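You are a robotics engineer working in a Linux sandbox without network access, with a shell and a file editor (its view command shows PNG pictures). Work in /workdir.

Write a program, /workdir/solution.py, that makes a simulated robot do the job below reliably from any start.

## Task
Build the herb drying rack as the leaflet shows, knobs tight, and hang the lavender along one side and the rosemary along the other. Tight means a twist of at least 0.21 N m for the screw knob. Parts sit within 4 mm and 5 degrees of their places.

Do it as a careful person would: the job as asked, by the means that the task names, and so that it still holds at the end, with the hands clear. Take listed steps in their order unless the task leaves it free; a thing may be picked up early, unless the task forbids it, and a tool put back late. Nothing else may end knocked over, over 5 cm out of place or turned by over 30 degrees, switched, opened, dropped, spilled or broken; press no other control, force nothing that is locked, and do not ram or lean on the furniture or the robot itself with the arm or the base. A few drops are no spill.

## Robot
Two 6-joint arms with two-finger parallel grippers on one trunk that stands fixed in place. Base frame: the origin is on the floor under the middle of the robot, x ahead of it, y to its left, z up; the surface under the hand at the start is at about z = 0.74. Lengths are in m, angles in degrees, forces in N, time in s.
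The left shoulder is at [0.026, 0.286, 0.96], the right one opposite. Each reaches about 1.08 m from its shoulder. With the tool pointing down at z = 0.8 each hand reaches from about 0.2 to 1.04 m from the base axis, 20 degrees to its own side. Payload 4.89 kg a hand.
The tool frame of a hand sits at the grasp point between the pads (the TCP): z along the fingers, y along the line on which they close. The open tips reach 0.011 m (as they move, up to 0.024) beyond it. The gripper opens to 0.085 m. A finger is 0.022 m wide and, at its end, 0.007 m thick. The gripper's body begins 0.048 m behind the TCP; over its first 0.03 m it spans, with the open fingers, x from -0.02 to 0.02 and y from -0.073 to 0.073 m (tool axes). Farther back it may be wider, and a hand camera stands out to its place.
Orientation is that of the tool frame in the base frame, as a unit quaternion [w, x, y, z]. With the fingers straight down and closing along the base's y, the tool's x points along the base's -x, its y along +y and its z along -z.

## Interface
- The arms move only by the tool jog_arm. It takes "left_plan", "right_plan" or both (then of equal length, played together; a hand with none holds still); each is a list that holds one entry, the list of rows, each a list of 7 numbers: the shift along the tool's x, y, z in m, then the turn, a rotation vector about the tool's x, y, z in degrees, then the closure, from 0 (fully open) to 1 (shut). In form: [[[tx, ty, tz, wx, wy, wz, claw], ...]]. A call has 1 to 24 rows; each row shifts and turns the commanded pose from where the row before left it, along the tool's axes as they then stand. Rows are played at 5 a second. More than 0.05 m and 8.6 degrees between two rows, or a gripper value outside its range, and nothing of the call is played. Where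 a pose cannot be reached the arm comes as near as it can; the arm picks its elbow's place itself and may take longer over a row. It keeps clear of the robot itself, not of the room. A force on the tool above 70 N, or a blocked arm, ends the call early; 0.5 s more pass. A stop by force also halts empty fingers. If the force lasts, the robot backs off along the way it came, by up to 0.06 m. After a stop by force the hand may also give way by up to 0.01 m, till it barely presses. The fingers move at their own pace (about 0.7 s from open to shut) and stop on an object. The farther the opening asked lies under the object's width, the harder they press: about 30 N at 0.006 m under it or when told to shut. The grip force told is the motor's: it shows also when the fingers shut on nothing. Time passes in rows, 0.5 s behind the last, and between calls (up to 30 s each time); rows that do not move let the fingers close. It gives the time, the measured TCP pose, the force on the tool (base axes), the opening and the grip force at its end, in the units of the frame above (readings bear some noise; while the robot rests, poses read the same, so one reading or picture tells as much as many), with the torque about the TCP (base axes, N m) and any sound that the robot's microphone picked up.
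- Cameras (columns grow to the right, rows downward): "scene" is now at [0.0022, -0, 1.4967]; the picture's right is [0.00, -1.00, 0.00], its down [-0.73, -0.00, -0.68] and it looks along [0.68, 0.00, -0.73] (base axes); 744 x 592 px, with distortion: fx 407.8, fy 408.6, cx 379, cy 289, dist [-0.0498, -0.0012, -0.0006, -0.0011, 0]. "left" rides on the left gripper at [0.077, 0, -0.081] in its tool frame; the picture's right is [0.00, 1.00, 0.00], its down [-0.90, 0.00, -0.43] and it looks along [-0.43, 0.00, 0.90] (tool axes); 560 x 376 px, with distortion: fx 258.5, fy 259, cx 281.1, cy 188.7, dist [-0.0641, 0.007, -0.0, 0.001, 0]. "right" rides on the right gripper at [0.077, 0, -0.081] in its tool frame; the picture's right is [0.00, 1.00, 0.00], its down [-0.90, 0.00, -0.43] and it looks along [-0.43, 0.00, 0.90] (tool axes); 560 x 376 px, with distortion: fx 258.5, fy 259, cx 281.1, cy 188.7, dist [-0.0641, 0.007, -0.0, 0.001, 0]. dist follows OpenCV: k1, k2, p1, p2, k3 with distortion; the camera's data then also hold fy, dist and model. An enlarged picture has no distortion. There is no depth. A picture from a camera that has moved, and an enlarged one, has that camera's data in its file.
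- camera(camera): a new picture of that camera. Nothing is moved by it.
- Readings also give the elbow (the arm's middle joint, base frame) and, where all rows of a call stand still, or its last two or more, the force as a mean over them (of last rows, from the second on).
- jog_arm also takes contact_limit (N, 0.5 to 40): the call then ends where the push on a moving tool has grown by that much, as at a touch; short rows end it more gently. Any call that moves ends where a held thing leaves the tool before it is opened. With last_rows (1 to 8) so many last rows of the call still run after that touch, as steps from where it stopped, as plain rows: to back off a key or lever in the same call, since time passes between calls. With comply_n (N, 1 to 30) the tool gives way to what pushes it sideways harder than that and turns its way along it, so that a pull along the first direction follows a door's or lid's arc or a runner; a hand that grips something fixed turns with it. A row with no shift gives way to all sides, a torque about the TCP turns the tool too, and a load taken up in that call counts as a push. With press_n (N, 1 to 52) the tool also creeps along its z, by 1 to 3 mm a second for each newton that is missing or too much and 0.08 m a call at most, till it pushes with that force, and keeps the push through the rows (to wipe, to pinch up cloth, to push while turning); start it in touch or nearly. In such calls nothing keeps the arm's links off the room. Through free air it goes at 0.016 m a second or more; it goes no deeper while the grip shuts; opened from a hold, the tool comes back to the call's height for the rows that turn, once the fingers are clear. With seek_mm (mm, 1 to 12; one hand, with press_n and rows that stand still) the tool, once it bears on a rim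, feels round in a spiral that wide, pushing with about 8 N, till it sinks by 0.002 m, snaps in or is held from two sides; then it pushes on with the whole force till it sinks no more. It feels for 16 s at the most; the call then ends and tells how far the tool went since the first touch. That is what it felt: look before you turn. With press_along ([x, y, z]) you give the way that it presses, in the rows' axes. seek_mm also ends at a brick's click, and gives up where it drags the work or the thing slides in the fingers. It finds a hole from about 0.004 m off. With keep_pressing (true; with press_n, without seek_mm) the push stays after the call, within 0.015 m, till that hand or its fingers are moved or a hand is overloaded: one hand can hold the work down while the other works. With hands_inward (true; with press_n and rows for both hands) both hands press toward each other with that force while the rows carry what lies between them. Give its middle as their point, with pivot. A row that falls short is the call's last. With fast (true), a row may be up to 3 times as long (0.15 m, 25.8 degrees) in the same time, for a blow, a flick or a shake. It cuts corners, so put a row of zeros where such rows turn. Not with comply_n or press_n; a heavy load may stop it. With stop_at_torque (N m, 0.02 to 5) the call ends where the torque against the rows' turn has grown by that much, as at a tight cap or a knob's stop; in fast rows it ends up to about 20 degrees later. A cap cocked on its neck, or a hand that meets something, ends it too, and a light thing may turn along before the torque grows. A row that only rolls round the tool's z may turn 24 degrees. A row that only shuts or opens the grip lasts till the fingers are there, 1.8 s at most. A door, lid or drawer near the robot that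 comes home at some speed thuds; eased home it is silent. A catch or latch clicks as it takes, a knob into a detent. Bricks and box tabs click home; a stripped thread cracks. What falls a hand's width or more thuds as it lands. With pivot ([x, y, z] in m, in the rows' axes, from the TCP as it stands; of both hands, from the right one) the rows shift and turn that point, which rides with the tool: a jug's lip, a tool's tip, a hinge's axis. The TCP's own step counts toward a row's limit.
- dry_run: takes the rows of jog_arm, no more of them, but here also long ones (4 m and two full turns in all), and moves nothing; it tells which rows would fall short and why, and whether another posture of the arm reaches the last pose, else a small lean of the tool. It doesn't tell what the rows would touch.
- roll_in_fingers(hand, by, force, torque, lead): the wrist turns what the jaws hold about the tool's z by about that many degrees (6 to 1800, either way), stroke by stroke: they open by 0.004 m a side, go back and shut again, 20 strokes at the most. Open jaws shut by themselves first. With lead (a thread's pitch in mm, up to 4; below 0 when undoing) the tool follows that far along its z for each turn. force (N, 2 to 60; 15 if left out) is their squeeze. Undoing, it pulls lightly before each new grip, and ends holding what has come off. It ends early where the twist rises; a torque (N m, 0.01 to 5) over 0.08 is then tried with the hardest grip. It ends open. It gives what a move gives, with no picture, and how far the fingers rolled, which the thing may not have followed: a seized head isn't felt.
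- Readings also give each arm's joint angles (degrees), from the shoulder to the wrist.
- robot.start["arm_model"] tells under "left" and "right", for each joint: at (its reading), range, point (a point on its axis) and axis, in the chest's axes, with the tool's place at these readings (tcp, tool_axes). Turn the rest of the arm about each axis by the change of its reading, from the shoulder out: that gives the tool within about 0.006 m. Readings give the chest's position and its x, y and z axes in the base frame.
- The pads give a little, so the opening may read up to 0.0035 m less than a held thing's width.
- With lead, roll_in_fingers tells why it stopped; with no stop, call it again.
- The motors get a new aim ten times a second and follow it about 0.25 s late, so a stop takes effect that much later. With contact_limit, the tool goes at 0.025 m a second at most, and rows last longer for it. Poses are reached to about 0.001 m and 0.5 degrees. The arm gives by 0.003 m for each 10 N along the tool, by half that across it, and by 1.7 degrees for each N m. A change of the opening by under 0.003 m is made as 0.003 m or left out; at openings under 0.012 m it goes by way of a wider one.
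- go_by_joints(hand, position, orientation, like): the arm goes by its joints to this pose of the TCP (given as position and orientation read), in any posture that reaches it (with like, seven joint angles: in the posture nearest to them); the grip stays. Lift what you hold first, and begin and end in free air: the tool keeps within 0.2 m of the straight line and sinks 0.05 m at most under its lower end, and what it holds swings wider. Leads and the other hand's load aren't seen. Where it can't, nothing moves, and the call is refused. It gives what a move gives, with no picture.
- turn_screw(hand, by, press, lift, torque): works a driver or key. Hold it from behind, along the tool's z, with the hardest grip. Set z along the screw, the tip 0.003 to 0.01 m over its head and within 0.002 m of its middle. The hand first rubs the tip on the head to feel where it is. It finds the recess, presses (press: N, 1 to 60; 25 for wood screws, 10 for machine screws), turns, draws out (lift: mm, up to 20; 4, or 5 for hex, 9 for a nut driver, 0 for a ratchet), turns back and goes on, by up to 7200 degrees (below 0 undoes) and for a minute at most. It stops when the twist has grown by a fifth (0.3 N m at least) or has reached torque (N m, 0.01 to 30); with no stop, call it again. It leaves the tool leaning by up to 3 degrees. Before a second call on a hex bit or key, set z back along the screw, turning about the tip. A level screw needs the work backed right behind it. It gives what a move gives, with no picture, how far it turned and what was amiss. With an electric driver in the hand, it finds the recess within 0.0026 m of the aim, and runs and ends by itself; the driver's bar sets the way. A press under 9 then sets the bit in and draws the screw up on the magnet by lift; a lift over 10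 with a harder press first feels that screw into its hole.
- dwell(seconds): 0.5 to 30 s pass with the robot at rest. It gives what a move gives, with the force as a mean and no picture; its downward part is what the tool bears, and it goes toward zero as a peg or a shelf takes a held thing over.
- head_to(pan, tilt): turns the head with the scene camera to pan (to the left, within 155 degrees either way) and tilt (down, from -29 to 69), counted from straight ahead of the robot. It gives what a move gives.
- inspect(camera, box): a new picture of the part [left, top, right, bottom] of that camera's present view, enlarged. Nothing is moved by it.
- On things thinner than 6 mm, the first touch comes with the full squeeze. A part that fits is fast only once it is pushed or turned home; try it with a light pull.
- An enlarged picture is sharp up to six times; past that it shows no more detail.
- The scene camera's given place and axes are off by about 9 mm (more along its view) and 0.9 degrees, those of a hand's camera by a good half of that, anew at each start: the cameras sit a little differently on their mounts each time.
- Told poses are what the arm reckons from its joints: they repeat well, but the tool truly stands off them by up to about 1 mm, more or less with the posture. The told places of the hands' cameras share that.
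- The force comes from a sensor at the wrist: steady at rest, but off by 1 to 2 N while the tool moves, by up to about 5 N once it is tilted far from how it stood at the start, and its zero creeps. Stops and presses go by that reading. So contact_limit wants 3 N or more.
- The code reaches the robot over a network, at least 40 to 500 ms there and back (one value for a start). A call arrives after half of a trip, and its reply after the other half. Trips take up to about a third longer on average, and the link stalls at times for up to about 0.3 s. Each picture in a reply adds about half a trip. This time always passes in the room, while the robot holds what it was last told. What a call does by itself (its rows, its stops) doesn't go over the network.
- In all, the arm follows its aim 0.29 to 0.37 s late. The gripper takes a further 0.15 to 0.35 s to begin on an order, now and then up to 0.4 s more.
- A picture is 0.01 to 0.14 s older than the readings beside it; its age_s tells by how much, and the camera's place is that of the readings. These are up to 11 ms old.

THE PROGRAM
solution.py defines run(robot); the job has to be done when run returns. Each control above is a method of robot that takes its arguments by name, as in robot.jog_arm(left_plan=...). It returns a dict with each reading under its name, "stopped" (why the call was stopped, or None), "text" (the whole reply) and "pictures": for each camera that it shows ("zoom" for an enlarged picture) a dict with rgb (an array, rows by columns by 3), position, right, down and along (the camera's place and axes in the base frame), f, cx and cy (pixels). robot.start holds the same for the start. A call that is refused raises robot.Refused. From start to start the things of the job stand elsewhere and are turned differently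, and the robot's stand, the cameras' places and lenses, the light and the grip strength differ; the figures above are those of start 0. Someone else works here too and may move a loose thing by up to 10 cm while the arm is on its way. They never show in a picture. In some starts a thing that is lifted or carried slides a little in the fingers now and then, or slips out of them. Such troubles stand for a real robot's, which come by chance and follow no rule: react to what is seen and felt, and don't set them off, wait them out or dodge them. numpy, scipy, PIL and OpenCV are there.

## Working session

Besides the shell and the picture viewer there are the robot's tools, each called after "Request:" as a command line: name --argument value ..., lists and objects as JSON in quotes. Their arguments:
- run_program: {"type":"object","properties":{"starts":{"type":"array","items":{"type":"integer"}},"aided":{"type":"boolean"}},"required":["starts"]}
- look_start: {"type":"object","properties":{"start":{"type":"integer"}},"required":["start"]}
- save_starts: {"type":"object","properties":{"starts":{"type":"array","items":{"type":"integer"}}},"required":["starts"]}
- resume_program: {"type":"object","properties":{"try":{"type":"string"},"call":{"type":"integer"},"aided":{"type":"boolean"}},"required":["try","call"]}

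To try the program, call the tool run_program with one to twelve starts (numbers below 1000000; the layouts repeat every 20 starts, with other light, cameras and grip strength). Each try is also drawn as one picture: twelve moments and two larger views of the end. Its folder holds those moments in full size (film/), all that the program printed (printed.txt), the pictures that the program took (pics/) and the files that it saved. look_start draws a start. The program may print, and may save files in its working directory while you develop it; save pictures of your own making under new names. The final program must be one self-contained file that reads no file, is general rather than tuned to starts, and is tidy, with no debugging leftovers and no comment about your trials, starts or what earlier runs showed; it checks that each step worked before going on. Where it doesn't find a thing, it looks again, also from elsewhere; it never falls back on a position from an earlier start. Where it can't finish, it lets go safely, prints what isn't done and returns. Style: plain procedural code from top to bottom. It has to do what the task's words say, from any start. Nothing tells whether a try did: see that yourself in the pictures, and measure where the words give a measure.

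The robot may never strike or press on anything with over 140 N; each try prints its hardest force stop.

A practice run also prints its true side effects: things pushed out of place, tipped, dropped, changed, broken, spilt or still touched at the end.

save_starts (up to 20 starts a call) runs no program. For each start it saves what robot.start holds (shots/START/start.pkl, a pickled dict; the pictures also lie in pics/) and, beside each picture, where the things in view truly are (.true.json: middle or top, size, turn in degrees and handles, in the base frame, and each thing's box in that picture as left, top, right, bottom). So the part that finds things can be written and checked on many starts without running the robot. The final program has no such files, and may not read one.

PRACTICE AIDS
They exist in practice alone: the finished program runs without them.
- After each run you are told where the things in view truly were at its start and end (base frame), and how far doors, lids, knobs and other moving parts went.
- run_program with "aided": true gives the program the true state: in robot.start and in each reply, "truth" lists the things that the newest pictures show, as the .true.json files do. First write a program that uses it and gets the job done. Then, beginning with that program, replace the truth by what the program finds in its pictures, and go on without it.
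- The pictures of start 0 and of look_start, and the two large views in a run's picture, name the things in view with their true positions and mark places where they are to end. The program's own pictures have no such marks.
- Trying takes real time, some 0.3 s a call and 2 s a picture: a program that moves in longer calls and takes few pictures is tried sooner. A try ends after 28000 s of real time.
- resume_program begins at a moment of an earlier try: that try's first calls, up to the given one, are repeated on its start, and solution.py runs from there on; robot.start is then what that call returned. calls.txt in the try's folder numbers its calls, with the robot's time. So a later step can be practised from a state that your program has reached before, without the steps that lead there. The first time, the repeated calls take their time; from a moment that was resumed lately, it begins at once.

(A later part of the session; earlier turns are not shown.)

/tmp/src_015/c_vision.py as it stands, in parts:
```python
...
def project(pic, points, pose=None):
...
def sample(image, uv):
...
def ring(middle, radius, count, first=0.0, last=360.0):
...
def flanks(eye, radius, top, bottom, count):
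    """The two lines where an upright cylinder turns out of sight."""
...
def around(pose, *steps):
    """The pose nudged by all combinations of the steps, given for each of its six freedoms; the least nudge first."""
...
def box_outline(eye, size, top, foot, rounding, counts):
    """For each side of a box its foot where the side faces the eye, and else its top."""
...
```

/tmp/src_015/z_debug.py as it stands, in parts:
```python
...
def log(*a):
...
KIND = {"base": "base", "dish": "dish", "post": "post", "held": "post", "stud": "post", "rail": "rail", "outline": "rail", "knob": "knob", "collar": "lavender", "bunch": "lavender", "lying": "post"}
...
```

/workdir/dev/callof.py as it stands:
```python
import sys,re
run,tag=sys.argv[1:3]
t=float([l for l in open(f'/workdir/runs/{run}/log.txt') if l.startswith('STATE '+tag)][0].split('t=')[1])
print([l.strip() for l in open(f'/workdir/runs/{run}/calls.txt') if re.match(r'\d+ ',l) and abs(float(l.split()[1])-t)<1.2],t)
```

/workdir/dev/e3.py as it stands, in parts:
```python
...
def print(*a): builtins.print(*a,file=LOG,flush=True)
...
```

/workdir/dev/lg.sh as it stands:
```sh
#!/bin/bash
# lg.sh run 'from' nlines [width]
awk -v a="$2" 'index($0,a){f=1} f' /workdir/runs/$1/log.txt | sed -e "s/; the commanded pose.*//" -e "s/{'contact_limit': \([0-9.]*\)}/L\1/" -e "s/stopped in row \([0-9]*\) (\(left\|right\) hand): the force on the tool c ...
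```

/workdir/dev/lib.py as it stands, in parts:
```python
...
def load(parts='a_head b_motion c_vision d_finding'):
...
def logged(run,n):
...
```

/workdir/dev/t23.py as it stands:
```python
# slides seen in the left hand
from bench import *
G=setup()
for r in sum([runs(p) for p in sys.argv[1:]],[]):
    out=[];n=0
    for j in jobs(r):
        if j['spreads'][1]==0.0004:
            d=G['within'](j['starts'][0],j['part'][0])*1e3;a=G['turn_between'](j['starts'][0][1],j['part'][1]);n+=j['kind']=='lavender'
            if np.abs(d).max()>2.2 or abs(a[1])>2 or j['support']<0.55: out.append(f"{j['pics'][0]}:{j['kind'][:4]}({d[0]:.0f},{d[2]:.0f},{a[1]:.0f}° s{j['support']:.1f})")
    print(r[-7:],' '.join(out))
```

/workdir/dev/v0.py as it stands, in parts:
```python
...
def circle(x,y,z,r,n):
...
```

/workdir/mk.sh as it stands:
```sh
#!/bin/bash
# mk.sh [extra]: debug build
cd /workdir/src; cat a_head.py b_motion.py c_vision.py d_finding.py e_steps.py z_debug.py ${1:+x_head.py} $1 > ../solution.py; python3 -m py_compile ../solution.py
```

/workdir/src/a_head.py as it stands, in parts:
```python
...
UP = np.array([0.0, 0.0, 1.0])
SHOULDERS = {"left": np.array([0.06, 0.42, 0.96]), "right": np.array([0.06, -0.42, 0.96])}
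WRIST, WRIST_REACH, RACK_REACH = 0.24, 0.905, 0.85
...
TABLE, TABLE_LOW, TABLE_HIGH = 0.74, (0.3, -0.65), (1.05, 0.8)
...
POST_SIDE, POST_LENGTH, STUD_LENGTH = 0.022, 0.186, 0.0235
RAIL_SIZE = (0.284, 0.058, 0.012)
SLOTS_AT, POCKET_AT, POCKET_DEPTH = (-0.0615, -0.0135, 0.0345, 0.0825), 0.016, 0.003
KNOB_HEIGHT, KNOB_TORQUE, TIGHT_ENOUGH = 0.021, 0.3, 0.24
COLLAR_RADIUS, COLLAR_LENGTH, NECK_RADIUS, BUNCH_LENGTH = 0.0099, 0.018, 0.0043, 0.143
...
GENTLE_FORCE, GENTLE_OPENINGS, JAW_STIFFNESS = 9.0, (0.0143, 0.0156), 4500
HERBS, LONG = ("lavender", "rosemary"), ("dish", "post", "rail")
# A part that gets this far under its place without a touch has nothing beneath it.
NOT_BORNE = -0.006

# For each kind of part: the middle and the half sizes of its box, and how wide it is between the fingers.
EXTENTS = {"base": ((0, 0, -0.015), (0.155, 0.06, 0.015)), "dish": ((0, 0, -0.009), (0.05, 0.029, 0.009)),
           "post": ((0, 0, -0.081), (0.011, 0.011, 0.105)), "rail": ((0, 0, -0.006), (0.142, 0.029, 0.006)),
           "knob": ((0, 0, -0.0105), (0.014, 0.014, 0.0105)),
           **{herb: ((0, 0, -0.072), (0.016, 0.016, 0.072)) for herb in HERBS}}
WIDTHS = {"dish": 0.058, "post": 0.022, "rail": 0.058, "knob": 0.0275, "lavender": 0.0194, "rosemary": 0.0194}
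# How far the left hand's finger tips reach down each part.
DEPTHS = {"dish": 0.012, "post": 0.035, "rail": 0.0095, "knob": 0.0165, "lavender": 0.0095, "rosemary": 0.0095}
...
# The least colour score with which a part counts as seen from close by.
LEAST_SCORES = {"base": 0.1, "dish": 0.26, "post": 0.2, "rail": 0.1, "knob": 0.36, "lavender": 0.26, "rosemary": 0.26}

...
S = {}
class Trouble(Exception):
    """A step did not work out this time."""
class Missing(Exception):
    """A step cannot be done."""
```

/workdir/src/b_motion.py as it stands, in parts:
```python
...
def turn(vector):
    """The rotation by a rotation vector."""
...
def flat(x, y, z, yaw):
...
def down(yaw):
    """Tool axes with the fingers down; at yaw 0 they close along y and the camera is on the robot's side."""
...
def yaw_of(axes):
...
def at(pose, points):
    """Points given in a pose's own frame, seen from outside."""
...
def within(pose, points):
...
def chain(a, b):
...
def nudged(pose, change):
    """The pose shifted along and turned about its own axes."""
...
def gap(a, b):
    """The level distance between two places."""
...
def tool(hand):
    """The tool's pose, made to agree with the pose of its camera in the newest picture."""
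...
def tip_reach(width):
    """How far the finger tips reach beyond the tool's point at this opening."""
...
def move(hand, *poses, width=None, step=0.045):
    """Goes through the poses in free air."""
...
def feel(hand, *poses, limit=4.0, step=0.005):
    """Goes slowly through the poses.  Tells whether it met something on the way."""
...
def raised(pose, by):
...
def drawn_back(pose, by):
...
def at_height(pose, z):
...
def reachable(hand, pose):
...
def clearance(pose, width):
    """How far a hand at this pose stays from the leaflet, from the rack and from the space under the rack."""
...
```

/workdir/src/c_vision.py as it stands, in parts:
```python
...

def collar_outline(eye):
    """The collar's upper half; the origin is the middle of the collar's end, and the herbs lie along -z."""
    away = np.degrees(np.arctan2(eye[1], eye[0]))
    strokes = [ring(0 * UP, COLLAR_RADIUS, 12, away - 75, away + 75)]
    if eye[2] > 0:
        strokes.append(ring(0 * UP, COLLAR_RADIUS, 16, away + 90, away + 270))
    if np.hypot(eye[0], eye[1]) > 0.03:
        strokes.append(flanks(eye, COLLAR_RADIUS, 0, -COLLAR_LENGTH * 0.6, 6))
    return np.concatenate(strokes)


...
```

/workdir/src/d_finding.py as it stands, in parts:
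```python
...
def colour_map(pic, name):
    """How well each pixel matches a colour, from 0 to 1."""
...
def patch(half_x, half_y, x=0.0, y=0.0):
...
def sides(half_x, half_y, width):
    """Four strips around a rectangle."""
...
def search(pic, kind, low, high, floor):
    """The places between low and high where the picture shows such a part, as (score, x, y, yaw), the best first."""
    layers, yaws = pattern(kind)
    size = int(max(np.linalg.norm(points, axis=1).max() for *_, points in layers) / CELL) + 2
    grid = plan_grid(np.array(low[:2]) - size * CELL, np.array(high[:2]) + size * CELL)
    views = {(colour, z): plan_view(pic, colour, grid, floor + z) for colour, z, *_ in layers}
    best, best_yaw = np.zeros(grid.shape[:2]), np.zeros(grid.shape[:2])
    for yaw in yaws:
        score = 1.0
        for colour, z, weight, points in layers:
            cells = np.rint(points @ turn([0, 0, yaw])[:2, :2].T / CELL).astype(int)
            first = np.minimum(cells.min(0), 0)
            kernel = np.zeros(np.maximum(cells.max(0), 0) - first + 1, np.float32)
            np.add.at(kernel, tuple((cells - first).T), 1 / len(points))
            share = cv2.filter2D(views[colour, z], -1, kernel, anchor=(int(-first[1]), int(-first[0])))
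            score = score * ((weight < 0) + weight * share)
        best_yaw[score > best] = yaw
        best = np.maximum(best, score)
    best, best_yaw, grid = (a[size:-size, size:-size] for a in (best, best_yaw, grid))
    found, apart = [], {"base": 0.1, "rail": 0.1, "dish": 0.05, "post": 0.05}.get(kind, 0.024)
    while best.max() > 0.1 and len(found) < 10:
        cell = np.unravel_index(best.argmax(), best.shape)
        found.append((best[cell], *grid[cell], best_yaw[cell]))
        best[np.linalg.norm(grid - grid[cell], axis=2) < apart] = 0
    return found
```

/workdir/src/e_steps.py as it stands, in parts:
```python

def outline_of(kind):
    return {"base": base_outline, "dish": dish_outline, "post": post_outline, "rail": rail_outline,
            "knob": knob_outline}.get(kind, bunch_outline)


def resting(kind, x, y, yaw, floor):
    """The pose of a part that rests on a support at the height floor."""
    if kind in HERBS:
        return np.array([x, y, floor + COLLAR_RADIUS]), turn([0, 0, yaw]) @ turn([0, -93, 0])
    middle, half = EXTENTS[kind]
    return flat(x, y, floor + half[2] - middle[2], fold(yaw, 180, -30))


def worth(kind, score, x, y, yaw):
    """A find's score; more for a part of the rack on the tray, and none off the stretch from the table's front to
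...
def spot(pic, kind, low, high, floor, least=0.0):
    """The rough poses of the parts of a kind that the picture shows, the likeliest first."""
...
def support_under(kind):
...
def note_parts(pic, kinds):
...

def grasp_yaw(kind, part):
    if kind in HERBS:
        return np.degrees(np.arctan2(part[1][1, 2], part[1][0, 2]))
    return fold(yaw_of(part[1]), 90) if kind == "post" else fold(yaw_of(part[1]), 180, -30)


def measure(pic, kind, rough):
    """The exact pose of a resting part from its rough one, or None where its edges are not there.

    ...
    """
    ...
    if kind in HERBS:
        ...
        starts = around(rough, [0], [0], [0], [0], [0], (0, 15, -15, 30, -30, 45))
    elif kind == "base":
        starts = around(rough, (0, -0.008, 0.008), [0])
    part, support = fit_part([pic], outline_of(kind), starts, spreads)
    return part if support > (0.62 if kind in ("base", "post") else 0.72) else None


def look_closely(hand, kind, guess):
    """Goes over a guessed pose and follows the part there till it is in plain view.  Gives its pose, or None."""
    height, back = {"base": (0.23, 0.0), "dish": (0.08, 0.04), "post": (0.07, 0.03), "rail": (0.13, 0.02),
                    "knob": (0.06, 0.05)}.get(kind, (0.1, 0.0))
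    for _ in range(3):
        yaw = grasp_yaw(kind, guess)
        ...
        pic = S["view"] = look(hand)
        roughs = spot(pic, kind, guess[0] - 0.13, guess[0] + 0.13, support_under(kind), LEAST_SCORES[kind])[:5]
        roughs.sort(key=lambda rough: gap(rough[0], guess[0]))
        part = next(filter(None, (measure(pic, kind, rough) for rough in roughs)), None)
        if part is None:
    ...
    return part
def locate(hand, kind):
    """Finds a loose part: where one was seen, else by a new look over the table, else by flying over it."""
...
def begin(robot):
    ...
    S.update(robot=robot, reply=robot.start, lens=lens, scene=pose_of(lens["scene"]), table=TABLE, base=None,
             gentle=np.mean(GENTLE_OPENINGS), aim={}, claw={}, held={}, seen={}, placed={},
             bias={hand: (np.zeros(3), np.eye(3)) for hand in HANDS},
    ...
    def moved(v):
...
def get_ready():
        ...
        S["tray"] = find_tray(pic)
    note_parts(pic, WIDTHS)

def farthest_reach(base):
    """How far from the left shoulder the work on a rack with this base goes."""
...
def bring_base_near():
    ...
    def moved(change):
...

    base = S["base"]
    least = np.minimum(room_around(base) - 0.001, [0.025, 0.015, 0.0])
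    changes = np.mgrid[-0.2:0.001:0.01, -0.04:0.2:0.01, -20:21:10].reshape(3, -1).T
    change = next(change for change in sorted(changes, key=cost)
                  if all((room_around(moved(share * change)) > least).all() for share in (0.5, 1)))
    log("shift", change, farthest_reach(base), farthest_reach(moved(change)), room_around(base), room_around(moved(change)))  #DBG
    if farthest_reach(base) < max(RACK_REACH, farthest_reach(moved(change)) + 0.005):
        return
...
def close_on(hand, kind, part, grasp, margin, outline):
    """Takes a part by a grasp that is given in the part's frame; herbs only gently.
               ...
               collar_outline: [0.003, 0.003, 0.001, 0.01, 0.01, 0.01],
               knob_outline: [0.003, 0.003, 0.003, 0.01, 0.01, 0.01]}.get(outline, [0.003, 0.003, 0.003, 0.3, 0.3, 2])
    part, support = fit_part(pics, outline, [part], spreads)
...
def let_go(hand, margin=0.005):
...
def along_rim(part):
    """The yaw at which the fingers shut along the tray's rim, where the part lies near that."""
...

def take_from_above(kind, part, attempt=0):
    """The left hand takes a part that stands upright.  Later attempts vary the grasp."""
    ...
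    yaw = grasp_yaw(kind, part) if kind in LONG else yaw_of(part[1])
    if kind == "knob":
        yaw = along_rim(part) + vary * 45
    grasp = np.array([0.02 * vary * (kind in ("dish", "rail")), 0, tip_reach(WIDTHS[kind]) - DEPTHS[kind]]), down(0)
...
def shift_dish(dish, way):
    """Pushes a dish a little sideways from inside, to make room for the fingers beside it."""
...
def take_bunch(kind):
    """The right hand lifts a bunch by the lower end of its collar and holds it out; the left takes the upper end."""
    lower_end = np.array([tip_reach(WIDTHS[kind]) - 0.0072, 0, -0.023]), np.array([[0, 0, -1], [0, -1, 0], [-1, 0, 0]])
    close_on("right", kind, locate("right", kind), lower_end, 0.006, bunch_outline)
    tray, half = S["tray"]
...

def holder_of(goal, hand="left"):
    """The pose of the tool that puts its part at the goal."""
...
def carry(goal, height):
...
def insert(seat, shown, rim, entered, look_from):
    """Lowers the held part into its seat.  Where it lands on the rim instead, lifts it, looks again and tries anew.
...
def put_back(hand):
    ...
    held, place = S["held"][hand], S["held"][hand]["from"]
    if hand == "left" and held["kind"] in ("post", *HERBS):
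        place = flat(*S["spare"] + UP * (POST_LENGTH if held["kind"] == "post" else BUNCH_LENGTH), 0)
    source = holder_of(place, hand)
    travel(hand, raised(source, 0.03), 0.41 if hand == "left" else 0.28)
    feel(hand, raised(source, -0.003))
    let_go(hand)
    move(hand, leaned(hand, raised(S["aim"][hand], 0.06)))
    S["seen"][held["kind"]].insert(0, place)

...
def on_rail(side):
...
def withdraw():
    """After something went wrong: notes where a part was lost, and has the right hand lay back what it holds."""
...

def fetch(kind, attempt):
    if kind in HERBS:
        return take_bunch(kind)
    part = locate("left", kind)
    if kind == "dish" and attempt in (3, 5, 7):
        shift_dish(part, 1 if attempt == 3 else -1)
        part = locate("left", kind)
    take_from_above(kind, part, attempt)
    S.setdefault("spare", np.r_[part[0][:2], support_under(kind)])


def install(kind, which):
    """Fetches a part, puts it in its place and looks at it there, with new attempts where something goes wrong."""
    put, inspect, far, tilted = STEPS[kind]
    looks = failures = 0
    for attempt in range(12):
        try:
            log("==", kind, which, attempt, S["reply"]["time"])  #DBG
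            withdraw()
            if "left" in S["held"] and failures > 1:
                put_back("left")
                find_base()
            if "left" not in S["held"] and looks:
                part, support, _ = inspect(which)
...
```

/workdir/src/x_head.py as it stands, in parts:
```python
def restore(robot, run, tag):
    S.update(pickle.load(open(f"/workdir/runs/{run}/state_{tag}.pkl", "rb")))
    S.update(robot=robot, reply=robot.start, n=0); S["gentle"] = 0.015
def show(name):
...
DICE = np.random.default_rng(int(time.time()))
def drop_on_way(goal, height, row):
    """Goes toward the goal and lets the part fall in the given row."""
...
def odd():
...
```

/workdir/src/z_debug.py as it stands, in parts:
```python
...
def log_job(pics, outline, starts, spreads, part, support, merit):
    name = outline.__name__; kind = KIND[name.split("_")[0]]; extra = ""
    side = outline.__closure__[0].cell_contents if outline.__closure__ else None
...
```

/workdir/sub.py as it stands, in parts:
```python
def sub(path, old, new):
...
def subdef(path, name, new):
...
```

```bash
cd /workdir && dev/lg.sh 014_start49 '== lavender (-1, 0.0345) 0' 46 | grep -v "^pic\|^spot" | cut -c1-140 | tail -16; python3 dev/t23.py 021 2>/dev/null | tail -14 | cut -c1-170
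```

```text
FIT [66] rail sup=0.17 m=1 at=[618.7 35.6 943.4] yaw=-8.0 d=[-0.2 0. -0. ] [ 0. -0. -0.] err=[-0.4 -0.4 -0.6] tilt=0
 t=809 l p=[578.7 -2.7 990.8] z=[ 0. -0.] yaw=81.9 F=[0.5, 0.2, -0.4] w=17.9 g=12 
 t=810 l p=[581.9 20.1 990.3] z=[ 0. -0.] yaw=81.9 F=[-0.8, 0.2, -0.6] w=14.1 g=0 L3.0 ['stopped in row 6 (left hand): the held thing left t
 t=812 l p=[576.3 -16.7 990.8] z=[ 0. -0.] yaw=81.9 F=[-0.2, 0.4, 0.0] w=14.1 g=0 
TROUBLE the lavender does not go into its slot
== lavender (-1, 0.0345) 1 811.9
 t=814 l p=[576.4 -16.6 990.7] z=[ 0.2 -0. ] yaw=81.9 F=[-0.4, 0.4, 0.1] w=30.0 g=0 
 t=818 r p=[ 599.8 -256.3 851.7] z=[ 0.2 -0.2] yaw=-0.5 F=[0.7, 0.2, 1.0] w=31.5 g=0 
FIT [67] bunch sup=0.76 m=21 at=[ 601. -312.4 751.8] yaw=179.6 d=[-1.1 -1.1 -1.7] [-0.4 0.5 -0. ] err=[-2.9 0.1 -1.1] tilt=93
 t=820 r p=[ 601.2 -312.2 851.8] z=[ 0.2 -0.2] yaw=-0.5 F=[1.0, 0.5, 0.9] w=31.5 g=0 
FIT [68] bunch sup=0.84 m=23 at=[ 600.2 -312. 751.3] yaw=179.8 d=[-1.7 -0.4 -3.2] [-0.2 0.8 -0. ] err=[-3.7 0.2 -2. ] tilt=93
 t=824 r p=[ 578.6 -311.9 797. ] z=[-2.3 0.1] yaw=-0.4 F=[0.4, 0.2, 1.0] w=31.5 g=0 
FIT [68, 69] bunch sup=0.88 m=23 at=[ 601.1 -311.7 751. ] yaw=179.7 d=[-0.2 -0.3 0.8] [-0.1 -0. -0. ] err=[-2.9 0.6 -2.2] tilt=93
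 t=826 r p=[ 578.8 -312.5 769.4] z=[-2.3 0.1] yaw=-0.4 F=[0.6, 0.6, 0.7] w=31.5 g=0 L4.0 
 t=828 r p=[ 578.8 -312.5 769.3] z=[-2.3 0.1] yaw=-0.4 F=[0.6, 0.6, 0.9] w=17.9 g=9 
 t=830 r p=[ 578.3 -312. 839.2] z=[-2.2 0.1] yaw=-0.4 F=[0.7, 0.2, 0.0] w=17.9 g=9 
start55 84:lave(0,3,0° s0.9)
start57 11:dish(0,-6,-0° s0.9) 15:dish(0,-7,1° s0.9) 20:post(2,-3,0° s0.9) 25:post(1,-1,4° s0.9) 55:lave(-0,-4,0° s0.7) 102:lave(0,2,0° s0.8)
start58 25:post(1,-3,0° s0.9) 131:lave(1,-3,-0° s0.8)
start63 25:rail(0,-3,-0° s1.0) 57:lave(0,2,-0° s0.8) 73:lave(0,2,-0° s0.9)
start65 14:dish(0,-6,1° s0.9) 66:lave(0,-3,-0° s0.8)
start66 17:dish(-0,-4,2° s0.8) 61:lave(-0,1,0° s0.5)
start67 85:lave(0,3,0° s0.9)
start68 71:lave(-0,2,0° s0.8)
start69 13:dish(0,-5,1° s0.9)
start70 
start71 14:dish(0,-10,1° s0.9) 27:rail(1,0,5° s1.0)
start72 9:dish(0,-4,-0° s0.8)
```

```bash
cd /workdir && cp -r src /tmp/src_021 && cat > /tmp/e2.py <<'E'
from sub import *
sub('a_head.py', '''HERBS, LONG = ("lavender", "rosemary"), ("dish", "post", "rail")
''', '''HERBS, LONG = ("lavender", "rosemary"), ("dish", "post", "rail")
# The names of parts while they lie on their side, and of bunches while they stand on their head.
LYING = {"post": "lying post", "knob": "lying knob", "lavender": "lavender", "rosemary": "rosemary"}
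STANDING = "standing bunch"
# The tool's axes in the frame of a lying part that it takes from above.
ACROSS = np.array([[0.0, 0.0, -1.0], [0.0, -1.0, 0.0], [-1.0, 0.0, 0.0]])
''')
sub('a_head.py', '''# How far the left hand's finger''', '''EXTENTS.update({name: EXTENTS[kind] for kind, name in LYING.items()})
WIDTHS.update({name: WIDTHS[kind] for kind, name in LYING.items()})
# How far the left hand's finger''')
sub('a_head.py', '''"knob": 0.36, "lavender": 0.26, "rosemary": 0.26}''', '''"knob": 0.36, "lavender": 0.26, "rosemary": 0.26,
                "lying post": 0.2, "lying knob": 0.25}''')
sub('a_head.py', '''KNOB_HEIGHT, KNOB_TORQUE, TIGHT_ENOUGH = 0.021, 0.3, 0.24''', '''KNOB_HEIGHT, BOSS_RADIUS, KNOB_TORQUE, TIGHT_ENOUGH = 0.021, 0.007, 0.3, 0.24''')
sub('a_head.py', '''SLOTS_AT, POCKET_AT, POCKET_DEPTH = (-0.0615, -0.0135, 0.0345, 0.0825), 0.016, 0.003''', '''SLOTS_AT, POCKET_AT, POCKET_DEPTH = (-0.0615, -0.0135, 0.0345, 0.0825), 0.016, 0.003''')

sub('c_vision.py', '''def collar_outline(eye):''', '''def lying_knob_outline(eye):
    """The flanks, and those stretches of the rims of top, foot and brass boss that are turned toward the eye."""
    away = np.degrees(np.arctan2(eye[1], eye[0]))
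    strokes = [flanks(eye, 0.0134, -0.005, -0.017, 6), flanks(eye, BOSS_RADIUS, -0.0175, -KNOB_HEIGHT, 3),
               ring(-0.017 * UP, 0.0132, 12, away - 75, away + 75),
               ring(-KNOB_HEIGHT * UP, BOSS_RADIUS, 8, away - 70, away + 70),
               ring(-0.0017 * UP, 0.0127, 12, away - 75, away + 75)]
    return np.concatenate(strokes)


def lying_post_outline(eye):
    half = POST_SIDE / 2
    shaft = box_outline(eye[::-1] + [POST_LENGTH / 2, 0, 0], (POST_LENGTH, POST_SIDE, POST_SIDE), half, -half, 0.001,
                        (5, 14))[..., ::-1] - POST_LENGTH / 2 * UP
    return np.concatenate([shaft, flanks(eye, 0.003, STUD_LENGTH - 0.001, 0.004, 8)])


def collar_outline(eye):''')

sub('d_finding.py', '''    if kind == "knob":
        return (''', '''    if kind == "lying post":
        return ([("wood", 0.018, 1, patch(0.042, 0.007, s * 0.045)) for s in (-1, 1)]
                + [("wood", 0.018, -1, strip) for strip in sides(0.1, 0.018, 0.008)]), range(0, 180, 3)
    if kind in ("knob", "lying knob"):
        return (''')
sub('d_finding.py', '''"dish": 0.05, "post": 0.05}.get''', '''"dish": 0.05, "post": 0.05, "lying post": 0.05}.get''')

subdef('e_steps.py', 'outline_of', '''def outline_of(kind):
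    return {"base": base_outline, "dish": dish_outline, "post": post_outline, "rail": rail_outline,
            "knob": knob_outline, "lying post": lying_post_outline, "lying knob": lying_knob_outline,
            STANDING: collar_outline}.get(kind, bunch_outline)
''')
sub('e_steps.py', '''    middle, half = EXTENTS[kind]
    return flat(x, y, floor + half[2]''', '''    middle, half = EXTENTS[kind]
    if kind in LYING.values():
        axes = turn([0, 0, yaw]) @ turn([0, -90, 0])
        return np.array([x, y, floor + half[0]]) + (KNOB_HEIGHT - 0.004 if "knob" in kind else POST_LENGTH) / 2 * axes[:, 2], axes
    return flat(x, y, floor + half[2]''')
sub('e_steps.py', '''def grasp_yaw(kind, part):
    if kind in HERBS:''', '''def grasp_yaw(kind, part):
    if kind in LYING.values():''')
sub('e_steps.py', '''    elif kind == "base":
        starts = around(rough, (0, -0.008, 0.008), [0])
''', '''    elif kind == "base":
        starts = around(rough, (0, -0.008, 0.008), [0])
    elif kind == STANDING:
        starts = around(rough, *[(0, -0.009, 0.009, -0.018, 0.018)] * 2)
        spreads = [0.003, 0.003, 0.002, 0.01, 0.01, 0.01]
    elif kind in LYING.values():
        spins, length = ((0, 180), POST_LENGTH) if "post" in kind else (range(0, 360, 20), KNOB_HEIGHT - 0.004)
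        starts = [chain(rough, nudged((-length / 2 * UP, turn([spin, 0, 0])), np.r_[length / 2 * UP, 0, 0, 0]))
                  for spin in spins]
        spreads = [0.002, 0.004, 0.004, *((2, 2) if "post" in kind else (8, 1)), 0.01]
''')
sub('e_steps.py', '''"knob": (0.06, 0.05)}.get(kind, (0.1, 0.0))''', '''"knob": (0.06, 0.05), "lying knob": (0.06, 0.04), "lying post": (0.2, -0.04),
                    STANDING: (0.07, 0.05)}.get(kind, (0.1, 0.0))''')
sub('e_steps.py', '''        roughs = spot(pic, kind, guess[0] - 0.13, guess[0] + 0.13, support_under(kind), LEAST_SCORES[kind])[:5]
        roughs.sort(key=lambda rough: gap(rough[0], guess[0]))
''', '''        roughs = [guess]
        if kind == "post" or guess[0][2] < S["table"] + 0.1:
            roughs = spot(pic, kind, guess[0] - 0.13, guess[0] + 0.13, support_under(kind), LEAST_SCORES[kind])[:5]
        roughs.sort(key=lambda rough: gap(rough[0], guess[0]))
''')
sub('e_steps.py', '''held={}, seen={}, placed={},''', '''held={}, placed={}, spare=None,
             seen={kind: [] for kind in [*EXTENTS, STANDING]},''')
sub('e_steps.py', '''    note_parts(pic, WIDTHS)''', '''    note_parts(pic, DEPTHS)''')
sub('e_steps.py', '''    base = S["base"]
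    least =''', '''    base = S["base"]
    if farthest_reach(base) < RACK_REACH:
        return
    least =''')
sub('e_steps.py', '''    if farthest_reach(base) < max(RACK_REACH, farthest_reach(moved(change)) + 0.005):''', '''    if farthest_reach(base) < farthest_reach(moved(change)) + 0.005:''')
sub('e_steps.py', '''               knob_outline: [0.003, 0.003, 0.003, 0.01, 0.01, 0.01]}''', '''               knob_outline: [0.003, 0.003, 0.003, 0.01, 0.01, 0.01],
               lying_knob_outline: [0.002, 0.003, 0.003, 4, 1, 0.01]}''')
subdef('e_steps.py', 'take_from_above', '''def crowded(knob):
    """Whether the last view shows another part where the fingers would come down beside a knob that is so turned."""
    spots = at(knob, [(x, s * y, -0.005) for x in (-0.011, 0, 0.011) for y in (0.02, 0.025) for s in (-1, 1)])
    pic = S["view"]
    return sum(sample(colour_map(pic, name), project(pic, spots)[None]).sum() for name in ("brown", "wood")) > 0.7


def take_from_above(kind, part, attempt=0):
    """The left hand takes a part that stands upright.  Later attempts vary the grasp."""
    yaw, spins, leans = grasp_yaw(kind, part), (0, 180), (0,)
    if kind == "post":
        spins = (0, -90, 90, 180)
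    elif kind == "knob":
        yaw = along_rim(part) + (0, 90, 45, -45)[attempt % 4]
        spins = sorted((0, 45, -45, 90, -90, 135, -135, 180), key=lambda spin: crowded(flat(*part[0], yaw + spin)))
    elif kind in HERBS:
        yaw, spins, leans = yaw_of(part[1]), (0,), (0, 8, -8, 16, -16) if ("rail", 0) in S["placed"] else (0,)
    along = 0.02 * (0, 1, -1)[attempt % 3] * (kind in ("dish", "rail"))
    tips = np.array([along, 0, -DEPTHS[kind]])
    choices = [(flat(*part[0], yaw + spin), drawn_back((tips, turn([0, lean, 0]) @ down(0)), tip_reach(WIDTHS[kind])))
               for lean in leans for spin in spins]
    rooms = [min(clearance(chain(*choice), WIDTHS[kind] + 0.01), 0.002) for choice in choices]
    if max(rooms) < -0.004:
        raise Trouble(f"there is no room for the hand around the {kind}")
    outline = collar_outline if kind in HERBS else outline_of(kind)
    close_on("left", kind, *choices[np.argmax(rooms)], 0.009 if kind == "post" else 0.0045, outline)
''')
sub('e_steps.py', '''np.array([[0, 0, -1], [0, -1, 0], [-1, 0, 0]])
    close_on("right", kind, locate("right", kind), lower_end, 0.006, bunch_outline)''', '''ACROSS
    bunch = locate("right", kind)
    if clearance(chain(bunch, lower_end), 0.032) < 0:
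        raise Missing(f"there is no room for the right hand around the {kind}")
    close_on("right", kind, bunch, lower_end, 0.006, bunch_outline)''')
sub('e_steps.py', '''def holder_of(goal''', '''def standing_room(kind):
    """Where a part is stood up, turned so that a level hand comes to it from the shoulder's side.

    A knob is too low for that hand, so it is stood on the rail, between two slots.
    """
    if kind != "knob":
        place = S["spare"] + UP * (POST_LENGTH if kind == "post" else BUNCH_LENGTH)
        return flat(*place, np.degrees(np.arctan2(*(SHOULDERS["left"] - place)[1::-1])))
    rail = S["placed"]["rail", 0]
    x, y, _ = within(rail, SHOULDERS["left"])
    side, slant = np.sign(y), np.clip(np.degrees(np.arctan2(x, abs(y))), -25, 25)
    place = at(rail, (side * np.mean(SLOTS_AT[1:3]), side * 0.012, KNOB_HEIGHT))
    return flat(*place, yaw_of(rail[1]) + side * (90 - slant))


def stand_up(kind):
    """Takes a part that lies on its side, swings the hand up till the part is upright, and sets it down."""
    name, goal = LYING[kind], standing_room(kind)
    part = locate("left", name)
    tips = np.array([-0.0075, 0, -0.03 if kind == "post" else -0.007])
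    grasps = [drawn_back((tips, turn([0, -lean, 0]) @ ACROSS @ turn([0, 0, spin])), tip_reach(WIDTHS[kind]))
              for spin in (0, 180) for lean in (12, 0, 24, 36)]
    grasp = next((grasp for grasp in grasps if clearance(chain(part, grasp), WIDTHS[kind] + 0.01) > 0
                  and reachable("left", chain(part, grasp))), None)
    if grasp is None:
        raise Missing(f"there is no room for the hand around the {name}")
    close_on("left", name, part, grasp, 0.005, outline_of(name))
    carry(raised(goal, 0.02), 0.41)
    feel("left", holder_of(raised(goal, -0.008)), limit=3.0)
    let_go("left")
    S["seen"][STANDING if kind in HERBS else kind].insert(0, flat(*goal[0], 0))
    back = drawn_back(tool("left"), 0.06)
    move("left", back, at_height(back, S["table"] + 0.36))


def holder_of(goal''')
sub('e_steps.py', '''    if hand == "left" and held["kind"] in ("post", *HERBS):
        place = flat(*S["spare"] + UP * (POST_LENGTH if held["kind"] == "post" else BUNCH_LENGTH), 0)
''', '''    name, upright = held["kind"], abs(held["pose"][1][2, 2]) > 0.8
    if upright and name in ("post", *HERBS):
        place, name = flat(*standing_room(name)[0], 0), STANDING if name in HERBS else name
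''')
sub('e_steps.py', '''    S["seen"][held["kind"]].insert(0, place)''', '''    S["seen"][name].insert(0, place)''')
subdef('e_steps.py', 'fetch', '''def fetch(kind, attempt):
    """Gets a part upright into the left hand."""
    try:
        if kind not in HERBS:
            part = locate("left", kind)
        else:
            part = S["seen"][STANDING] and look_closely("left", STANDING, S["seen"][STANDING].pop())
            if not part:
                return take_bunch(kind)
            S["seen"][STANDING].append(part)
    except Missing:
        if kind not in LYING:
            raise
        stand_up(kind)
        raise Trouble(f"the {kind} had to be stood up first")
    if kind == "dish" and attempt in (3, 5, 7):
        shift_dish(part, 1 if attempt == 3 else -1)
        part = locate("left", kind)
    take_from_above(kind, part, attempt)
    S["seen"][STANDING].clear()
    if kind == "dish" and (S["spare"] is None or part[0][0] > S["spare"][0]):
        S["spare"] = np.r_[part[0][:2], support_under(kind)]
''')
sub('e_steps.py', '''            let_go(hand)
    if "right" in S["held"]:''', '''            if kind in HERBS and hand == "left":
                floor = S["base"][0][2] if (np.abs(within(S["base"], lost[0])) < EXTENTS["base"][1])[:2].all() else S["table"]
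                S["seen"][STANDING] = [flat(*lost[0][:2], floor + BUNCH_LENGTH, yaw_of(lost[1]))]
            let_go(hand)
    if "right" in S["held"]:''')
sub('e_steps.py', '''            if "left" in S["held"] and failures > 1:''', '''            if "left" in S["held"] and (failures > 1 or abs(S["held"]["left"]["pose"][1][2, 2]) < 0.8):''')
sub('z_debug.py', '''kind = KIND[name.split("_")[0]]''', '''kind = KIND[name.replace("lying_", "").split("_")[0]]''')
E
python3 /tmp/e2.py && sed -i 's/S\["gentle"\] = 0.015/S["gentle"] = 0.015; S["seen"] = {**{k: [] for k in [*EXTENTS, STANDING]}, **S["seen"]}; S.setdefault("spare", None)/' src/x_head.py && ./mk.sh && python3 dev/callof.py 021_start70 rail; python3 dev/callof.py 021_start70 dish; python3 dev/callof.py 021_start69 rail;  python3 dev/callof.py 021_start70 knobs; cat dev/lib.py | head -50
```

```text
['89 179.6 s jog_arm', '90 179.6 s inspect'] 179.6
['45 106.7 s jog_arm', '46 106.7 s inspect'] 106.7
['85 162.1 s jog_arm', '86 162.2 s inspect'] 162.1
['128 564.5 s jog_arm', '129 564.6 s inspect'] 564.5
import pickle,json,cv2,numpy as np,glob,sys,os
G={}
def load(parts='a_head b_motion c_vision d_finding'):
    src=''.join(open(f'/workdir/src/{p}.py').read() for p in parts.split() if os.path.exists(f'/workdir/src/{p}.py'))
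    G.update(log=lambda *a:None,log_fit=lambda *a:None,log_pic=lambda *a:None,log_move=lambda *a:None)
    exec(compile(src,'src','exec'),G); return G
def shot(s,cam):
    st=pickle.load(open(f'/workdir/shots/{s}/start.pkl','rb'));p=st['pictures'][cam]
    K=np.array([[p['f'],0,p['cx']],[0,p.get('fy',p['f']),p['cy']],[0,0,1]]);K2=K.copy();K2[1,1]=p['f']
    rgb=cv2.undistort(p['rgb'],K,np.array(p['dist']),None,K2)
    pose=(np.array(p['position']),np.array([p['right'],p['down'],p['along']]).T)
    return dict(camera=cam,told=pose,pose=pose,rgb=rgb,f=p['f'],middle=np.array([p['cx'],p['cy']])),json.load(open(f'/workdir/shots/{s}/pics/000_{cam}.true.json'))['things']
def logged(run,n):
    d=glob.glob('/workdir/runs/'+run+'*')[0] if not os.path.isdir('/workdir/runs/'+run) else '/workdir/runs/'+run
    p=pickle.load(open(f'{d}/p{n:03d}.pkl','rb'));p['rgb']=cv2.imdecode(p['png'],1);return p
```

```bash
cd /workdir/dev && cat > t25.py <<'E'
import lib, sys, pickle, numpy as np, cv2
G = lib.load('a_head b_motion c_vision d_finding e_steps'); globals().update(G)
G["log_job"] = lambda pics, o, st, sp, part, sup, m: G.update(last=(o, part, sup, m))
run, kind = sys.argv[1:3]
G["S"].update(pickle.load(open(f"/workdir/runs/{run}/state_{sys.argv[3]}.pkl", "rb")))
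tiles = []
for n in map(int, sys.argv[4:]):
    pic = lib.logged(run, n)
    for rough in spot(pic, kind, TABLE_LOW, TABLE_HIGH, support_under(kind), LEAST_SCORES[kind])[:2]:
        measure(pic, kind, rough); o, part, sup, m = G["last"]
        print(n, (part[0] * 1e3).round(1), "yaw", round(grasp_yaw(kind, part)), "sup", round(sup, 2), "merit", round(m, 1))
        uv = project(pic, at(part, o(within(part, pic["pose"][0]))[:, 0])); c = uv.mean(0); r = max(np.ptp(uv, axis=0).max() * 0.8, 30); k = 280 / (2 * r)
        im = cv2.warpAffine(pic["rgb"][..., ::-1], np.array([[k, 0, 140 - k * c[0]], [0, k, 140 - k * c[1]]]), (280, 280), flags=cv2.INTER_CUBIC)
        for p in (uv - c) * k + 140: cv2.circle(im, tuple(int(v) for v in p), 1, (0, 255, 0), -1)
        tiles.append(im)
tiles += [0 * tiles[0]] * (-len(tiles) % 4)
cv2.imwrite("/tmp/a.png", np.vstack([np.hstack(tiles[k:k + 4]) for k in range(0, len(tiles), 4)]))
E
python3 t25.py 021_start72 "lying knob" rail 32 33 36 39
```

```text
32 [733.  235.  755.8] yaw -62 sup 0.56 merit -2.3
32 [768.  234.5 753.5] yaw 16 sup 0.72 merit 3.4
33 [721.8 238.8 754.7] yaw 178 sup 0.62 merit 1.1
33 [767.9 236.3 754.5] yaw 16 sup 0.8 merit 4.6
36 [722.9 248.1 756.7] yaw 134 sup 0.62 merit -1.8
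36 [767.4 237.6 755.8] yaw 17 sup 0.84 merit 7.5
39 [767.  237.9 754.5] yaw 17 sup 0.8 merit 6.3
39 [724.6 237.5 757.9] yaw 179 sup 0.54 merit -5.0
```

View /tmp/a.png

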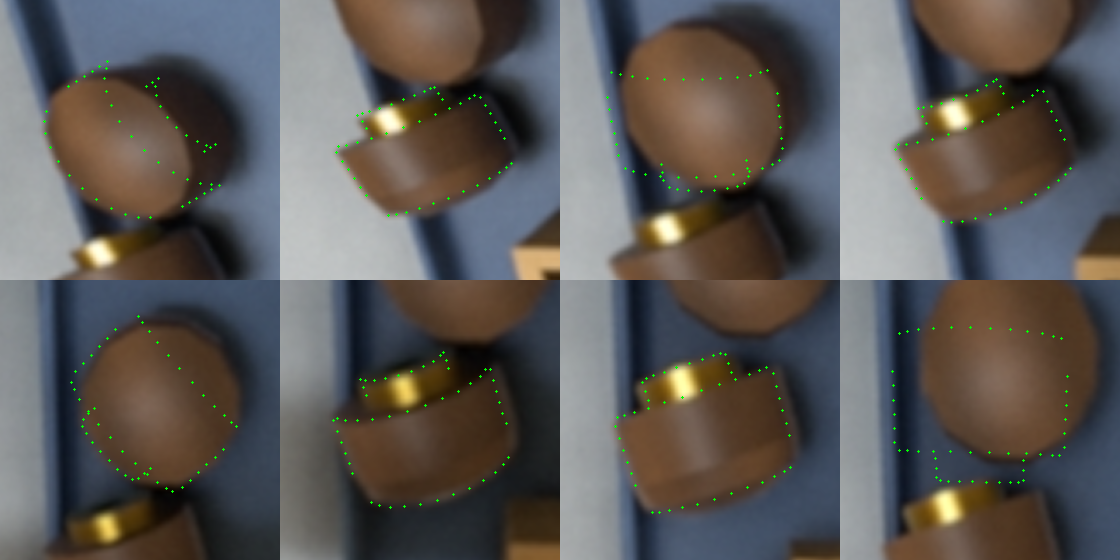

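```bash
cd /workdir && python3 - <<'E'
from sub import *
sub('e_steps.py', '(0.62 if kind in ("base", "post") else 0.72)', '(0.64 if kind in ("base", "post", "lying knob") else 0.72)')
E
cat > src/x_exp.py <<'E'

def series(kind, n, goal, height, rows):
    for k in range(n):
        for attempt in range(9):
            try:
                log("==", kind, k, attempt); withdraw(); fetch(kind, attempt); break
            except Trouble as why:
                log("TROUBLE", why); print("  ", why)
            except Missing as why:
                print(why); return
        else:
            print("gave up"); return
        row = int(DICE.choice(rows)); drop_on_way(goal, height, row); withdraw()
        print(kind, "tries", attempt, "row", row, odd())
def run(robot):
    restore(robot, "021_start70", "rail")
    series("knob", 12, raised(on_rail(1), 0.04), 0.29, range(2, 7))
E
./mk.sh x_exp.py
```

```text
(no output)
```

Request:
resume_program --try "021_start70" --call 90 --aided true

```text
start 70: the program ran to its end; ended at 1065 s after 408 calls; force stops 0; side effects: none; picture: runs/027_start70/film.png
truly, at the start (base frame, m): herb rack base middle [0.823, 0.14, 0.755], turned -95.0 degrees; rack post middle [0.899, 0.44, 0.848], turned -90.0 degrees; bud dish middle [0.662, 0.401, 0.753], turned -90.0 degrees; rack post middle [0.899, 0.365, 0.848], turned -90.0 degrees; bud dish middle [0.752, 0.401, 0.753], turned -90.0 degrees; slotted rail middle [0.774, 0.513, 0.75], turned 0.0 degrees; lavender bunch middle [0.682, -0.106, 0.756], turned -91.0 degrees; lavender bunch middle [0.682, -0.162, 0.756], turned -91.0 degrees; lavender bunch middle [0.682, -0.218, 0.756], turned -91.0 degrees; lavender bunch middle [0.682, -0.274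, 0.756], turned -91.0 degrees; rosemary bunch middle [0.852, -0.106, 0.756], turned -91.0 degrees; rosemary bunch middle [0.852, -0.162, 0.756], turned -91.0 degrees; rosemary bunch middle [0.852, -0.218, 0.756], turned -91.0 degrees; rosemary bunch middle [0.852, -0.274, 0.756], turned -91.0 degrees; screw knob middle [0.821, 0.408, 0.754], turned -99.0 degrees; screw knob middle [0.831, 0.365, 0.754], turned 90.0 degrees
truly, at the end (base frame, m): herb rack base middle [0.765, 0.141, 0.755], turned -95.0 degrees; rack post middle [0.776, 0.266, 0.851], turned -95.0 degrees; bud dish middle [0.76, 0.086, 0.774], turned -95.0 degrees; rack post middle [0.754, 0.015, 0.851], turned -94.0 degrees; bud dish middle [0.77, 0.195, 0.774], turned -95.0 degrees; slotted rail middle [0.766, 0.141, 0.938], turned -95.0 degrees; lavender bunch middle [0.682, -0.106, 0.756], turned -91.0 degrees; lavender bunch middle [0.682, -0.162, 0.756], turned -91.0 degrees; lavender bunch middle [0.682, -0.218, 0.756], turned -91.0 degrees; lavender bunch middle [0.682, -0.274, 0.756], turned -91.0 degrees; rosemary bunch middle [0.852, -0.106, 0.756], turned -91.0 degrees; rosemary bunch middle [0.852, -0.162, 0.756], turned -91.0 degrees; rosemary bunch middle [0.852, -0.218, 0.756], turned -91.0 degrees; rosemary bunch middle [0.852, -0.274, 0.756], turned -91.0 degrees; screw knob middle [0.867, 0.41, 0.754], turned -58.0 degrees; screw knob middle [0.867, 0.381, 0.754], turned 140.0 degrees
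knob tries 0 row 2 [('knob', [867, 381, 754], 180)]
knob tries 0 row 4 [('knob', [867, 410, 754], 180), ('knob', [867, 381, 754], 180)]
   the left hand fell short of its goal
   the left hand fell short of its goal
   the left hand fell short of its goal
   the left hand fell short of its goal
   the left hand fell short of its goal
   the left hand fell short of its goal
   the left hand fell short of its goal
   the left hand fell short of its goal
   the left hand fell short of its goal
gave up
```

```bash
cd /workdir && dev/lg.sh 027_start70 '== knob 2 0' 44 | cut -c1-130 | grep -v "^pic" | head -32; python3 dev/ov.py /workdir/runs/027_start70 2 8r 9r
```

```text
== knob 2 0
 t=222 l p=[863.5 364.4 824.6] z=[0.1 0.1] yaw=-0.4 F=[-0.3, -0.4, -0.2] T=[ 0.07 -0.03 0.01] w=37.6 g=0 
spot knob [[0.25, 0.856, 0.41, 0.0], [0.186, 0.856, 0.383, 0.0], [0.167, 0.914, 0.365, 0.0], [0.165, 0.891, 0.323, 0.0], [0.164, 0
 t=226 l p=[1031.6 208.1 1044.2] z=[32. -7.] yaw=-2.4 F=[-0.2, -1.6, -1.5] T=[ 0.14 -0.12 0.17] w=37.6 g=0 
spot knob []
 t=230 l p=[ 400.3 499.1 1149. ] z=[-0.1 0.1] yaw=0.0 F=[-0.1, -0.6, -0.7] T=[0.11 0.01 0.01] w=37.6 g=0 
 t=230 r p=[ 399.8 -500.6 1148.6] z=[-0. -0.1] yaw=0.1 F=[-0.3, 0.1, 0.6] T=[-0.04 -0.04 0.01] w=40.5 g=0 
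spot knob [[0.275, 0.87, 0.405, 0.0], [0.209, 0.935, 0.452, 0.0], [0.41, 0.828, -0.615, 0.0], [0.197, 0.88, 0.365, 0.0], [0.193, 0
 t=235 l p=[920.6 403.3 825.2] z=[ 0.2 -0.1] yaw=0.0 F=[0.1, -0.7, -0.3] T=[0.1 0.03 0.01] w=37.6 g=0 
spot knob [[0.253, 0.867, 0.392, 0.0], [0.199, 0.865, 0.417, 0.0], [0.189, 0.947, 0.437, 0.0], [0.177, 0.95, 0.362, 0.0], [0.144, 
 t=238 l p=[985.2 451.7 883.9] z=[8.9 0.3] yaw=-0.0 F=[0.2, -0.6, -0.3] T=[0.09 0.04 0.03] w=37.6 g=0 
spot knob [[0.196, 0.905, 0.35, 0.0], [0.139, 0.905, 0.382, 0.0]]
 t=240 r p=[ 399.8 -500.4 1148.6] z=[-0. -0.1] yaw=0.1 F=[-0.3, -0.6, 0.3] T=[ 0.08 -0.04 0.02] w=40.5 g=0 
 t=244 l p=[ 830.1 299.1 1068.6] z=[0. 0.1] yaw=-90.3 F=[0.3, 0.0, -0.3] T=[0.02 0.06 0. ] w=37.6 g=0 
spot knob [[0.238, 0.865, 0.397, 0.0], [0.441, 0.99, 0.25, 0.0], [0.385, 0.98, 0.2, 0.0], [0.158, 0.915, 0.37, 0.0], [0.154, 0.883
 t=249 l p=[915.3 397.1 823.5] z=[-0.2 0.1] yaw=0.1 F=[0.1, 0.0, -0.1] T=[0.01 0.02 0.02] w=37.6 g=0 
spot knob [[0.271, 0.867, 0.392, 0.0], [0.187, 0.862, 0.417, 0.0], [0.172, 0.94, 0.432, 0.0], [0.169, 0.94, 0.357, 0.0], [0.137, 0
 t=253 l p=[1038. 248.9 1044.2] z=[32.6 -5.4] yaw=-1.7 F=[-0.4, -1.3, -1.2] T=[ 0.13 -0.12 0.16] w=37.6 g=0 
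spot knob []
 t=254 l p=[1029.7 199. 1042.9] z=[32. -7.5] yaw=-2.4 F=[-0.1, -1.3, -1.5] T=[ 0.11 -0.11 0.15] w=37.6 g=0 
spot knob []
 t=256 r p=[ 400. -500.3 1148.5] z=[-0. -0.1] yaw=0.1 F=[0.2, -0.8, 0.1] T=[0.1 0.04 0. ] w=40.5 g=0 
 t=259 l p=[ 832.2 549.9 1068.8] z=[-0.2 0.1] yaw=-90.1 F=[0.1, -0.6, -0.7] T=[0.1 0.02 0. ] w=37.6 g=0 
spot knob [[0.25, 0.893, 0.455, 0.0], [0.204, 0.865, 0.39, 0.0], [0.172, 0.735, 0.37, 0.0], [0.154, 0.91, 0.43, 0.0], [0.131, 0.89
 t=264 l p=[942.8 454.4 823.9] z=[0.2 0. ] yaw=0.0 F=[0.1, -0.7, -0.4] T=[0.12 0.03 0.02] w=37.6 g=0 
spot knob [[0.353, 0.867, 0.39, 0.0], [0.182, 0.905, 0.35, 0.0], [0.161, 0.862, 0.415, 0.0], [0.14, 0.905, 0.385, 0.0], [0.195, 0.
 t=268 l p=[914.9 390.2 823.9] z=[-0.1 -0.1] yaw=-0.0 F=[0.0, -0.1, -0.3] T=[0.04 0.04 0.01] w=37.6 g=0 
spot knob [[0.291, 0.867, 0.395, 0.0], [0.173, 0.942, 0.425, 0.0], [0.171, 0.942, 0.35, 0.0], [0.162, 0.865, 0.42, 0.0], [0.138, 0
 t=271 l p=[785.4 369.9 823.9] z=[-0.2 -0. ] yaw=-0.0 F=[0.0, -0.8, -0.2] T=[0.14 0.02 0.02] w=37.6 g=0 
spot knob [[0.191, 0.812, 0.405, 0.0], [0.19, 0.865, 0.375, 0.0], [0.183, 0.812, 0.33, 0.0]]
 t=276 l p=[ 399.5 499.9 1147.9] z=[ 0.1 -0. ] yaw=0.1 F=[0.2, -0.4, -0.7] T=[0.08 0.03 0. ] w=37.6 g=0 
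```

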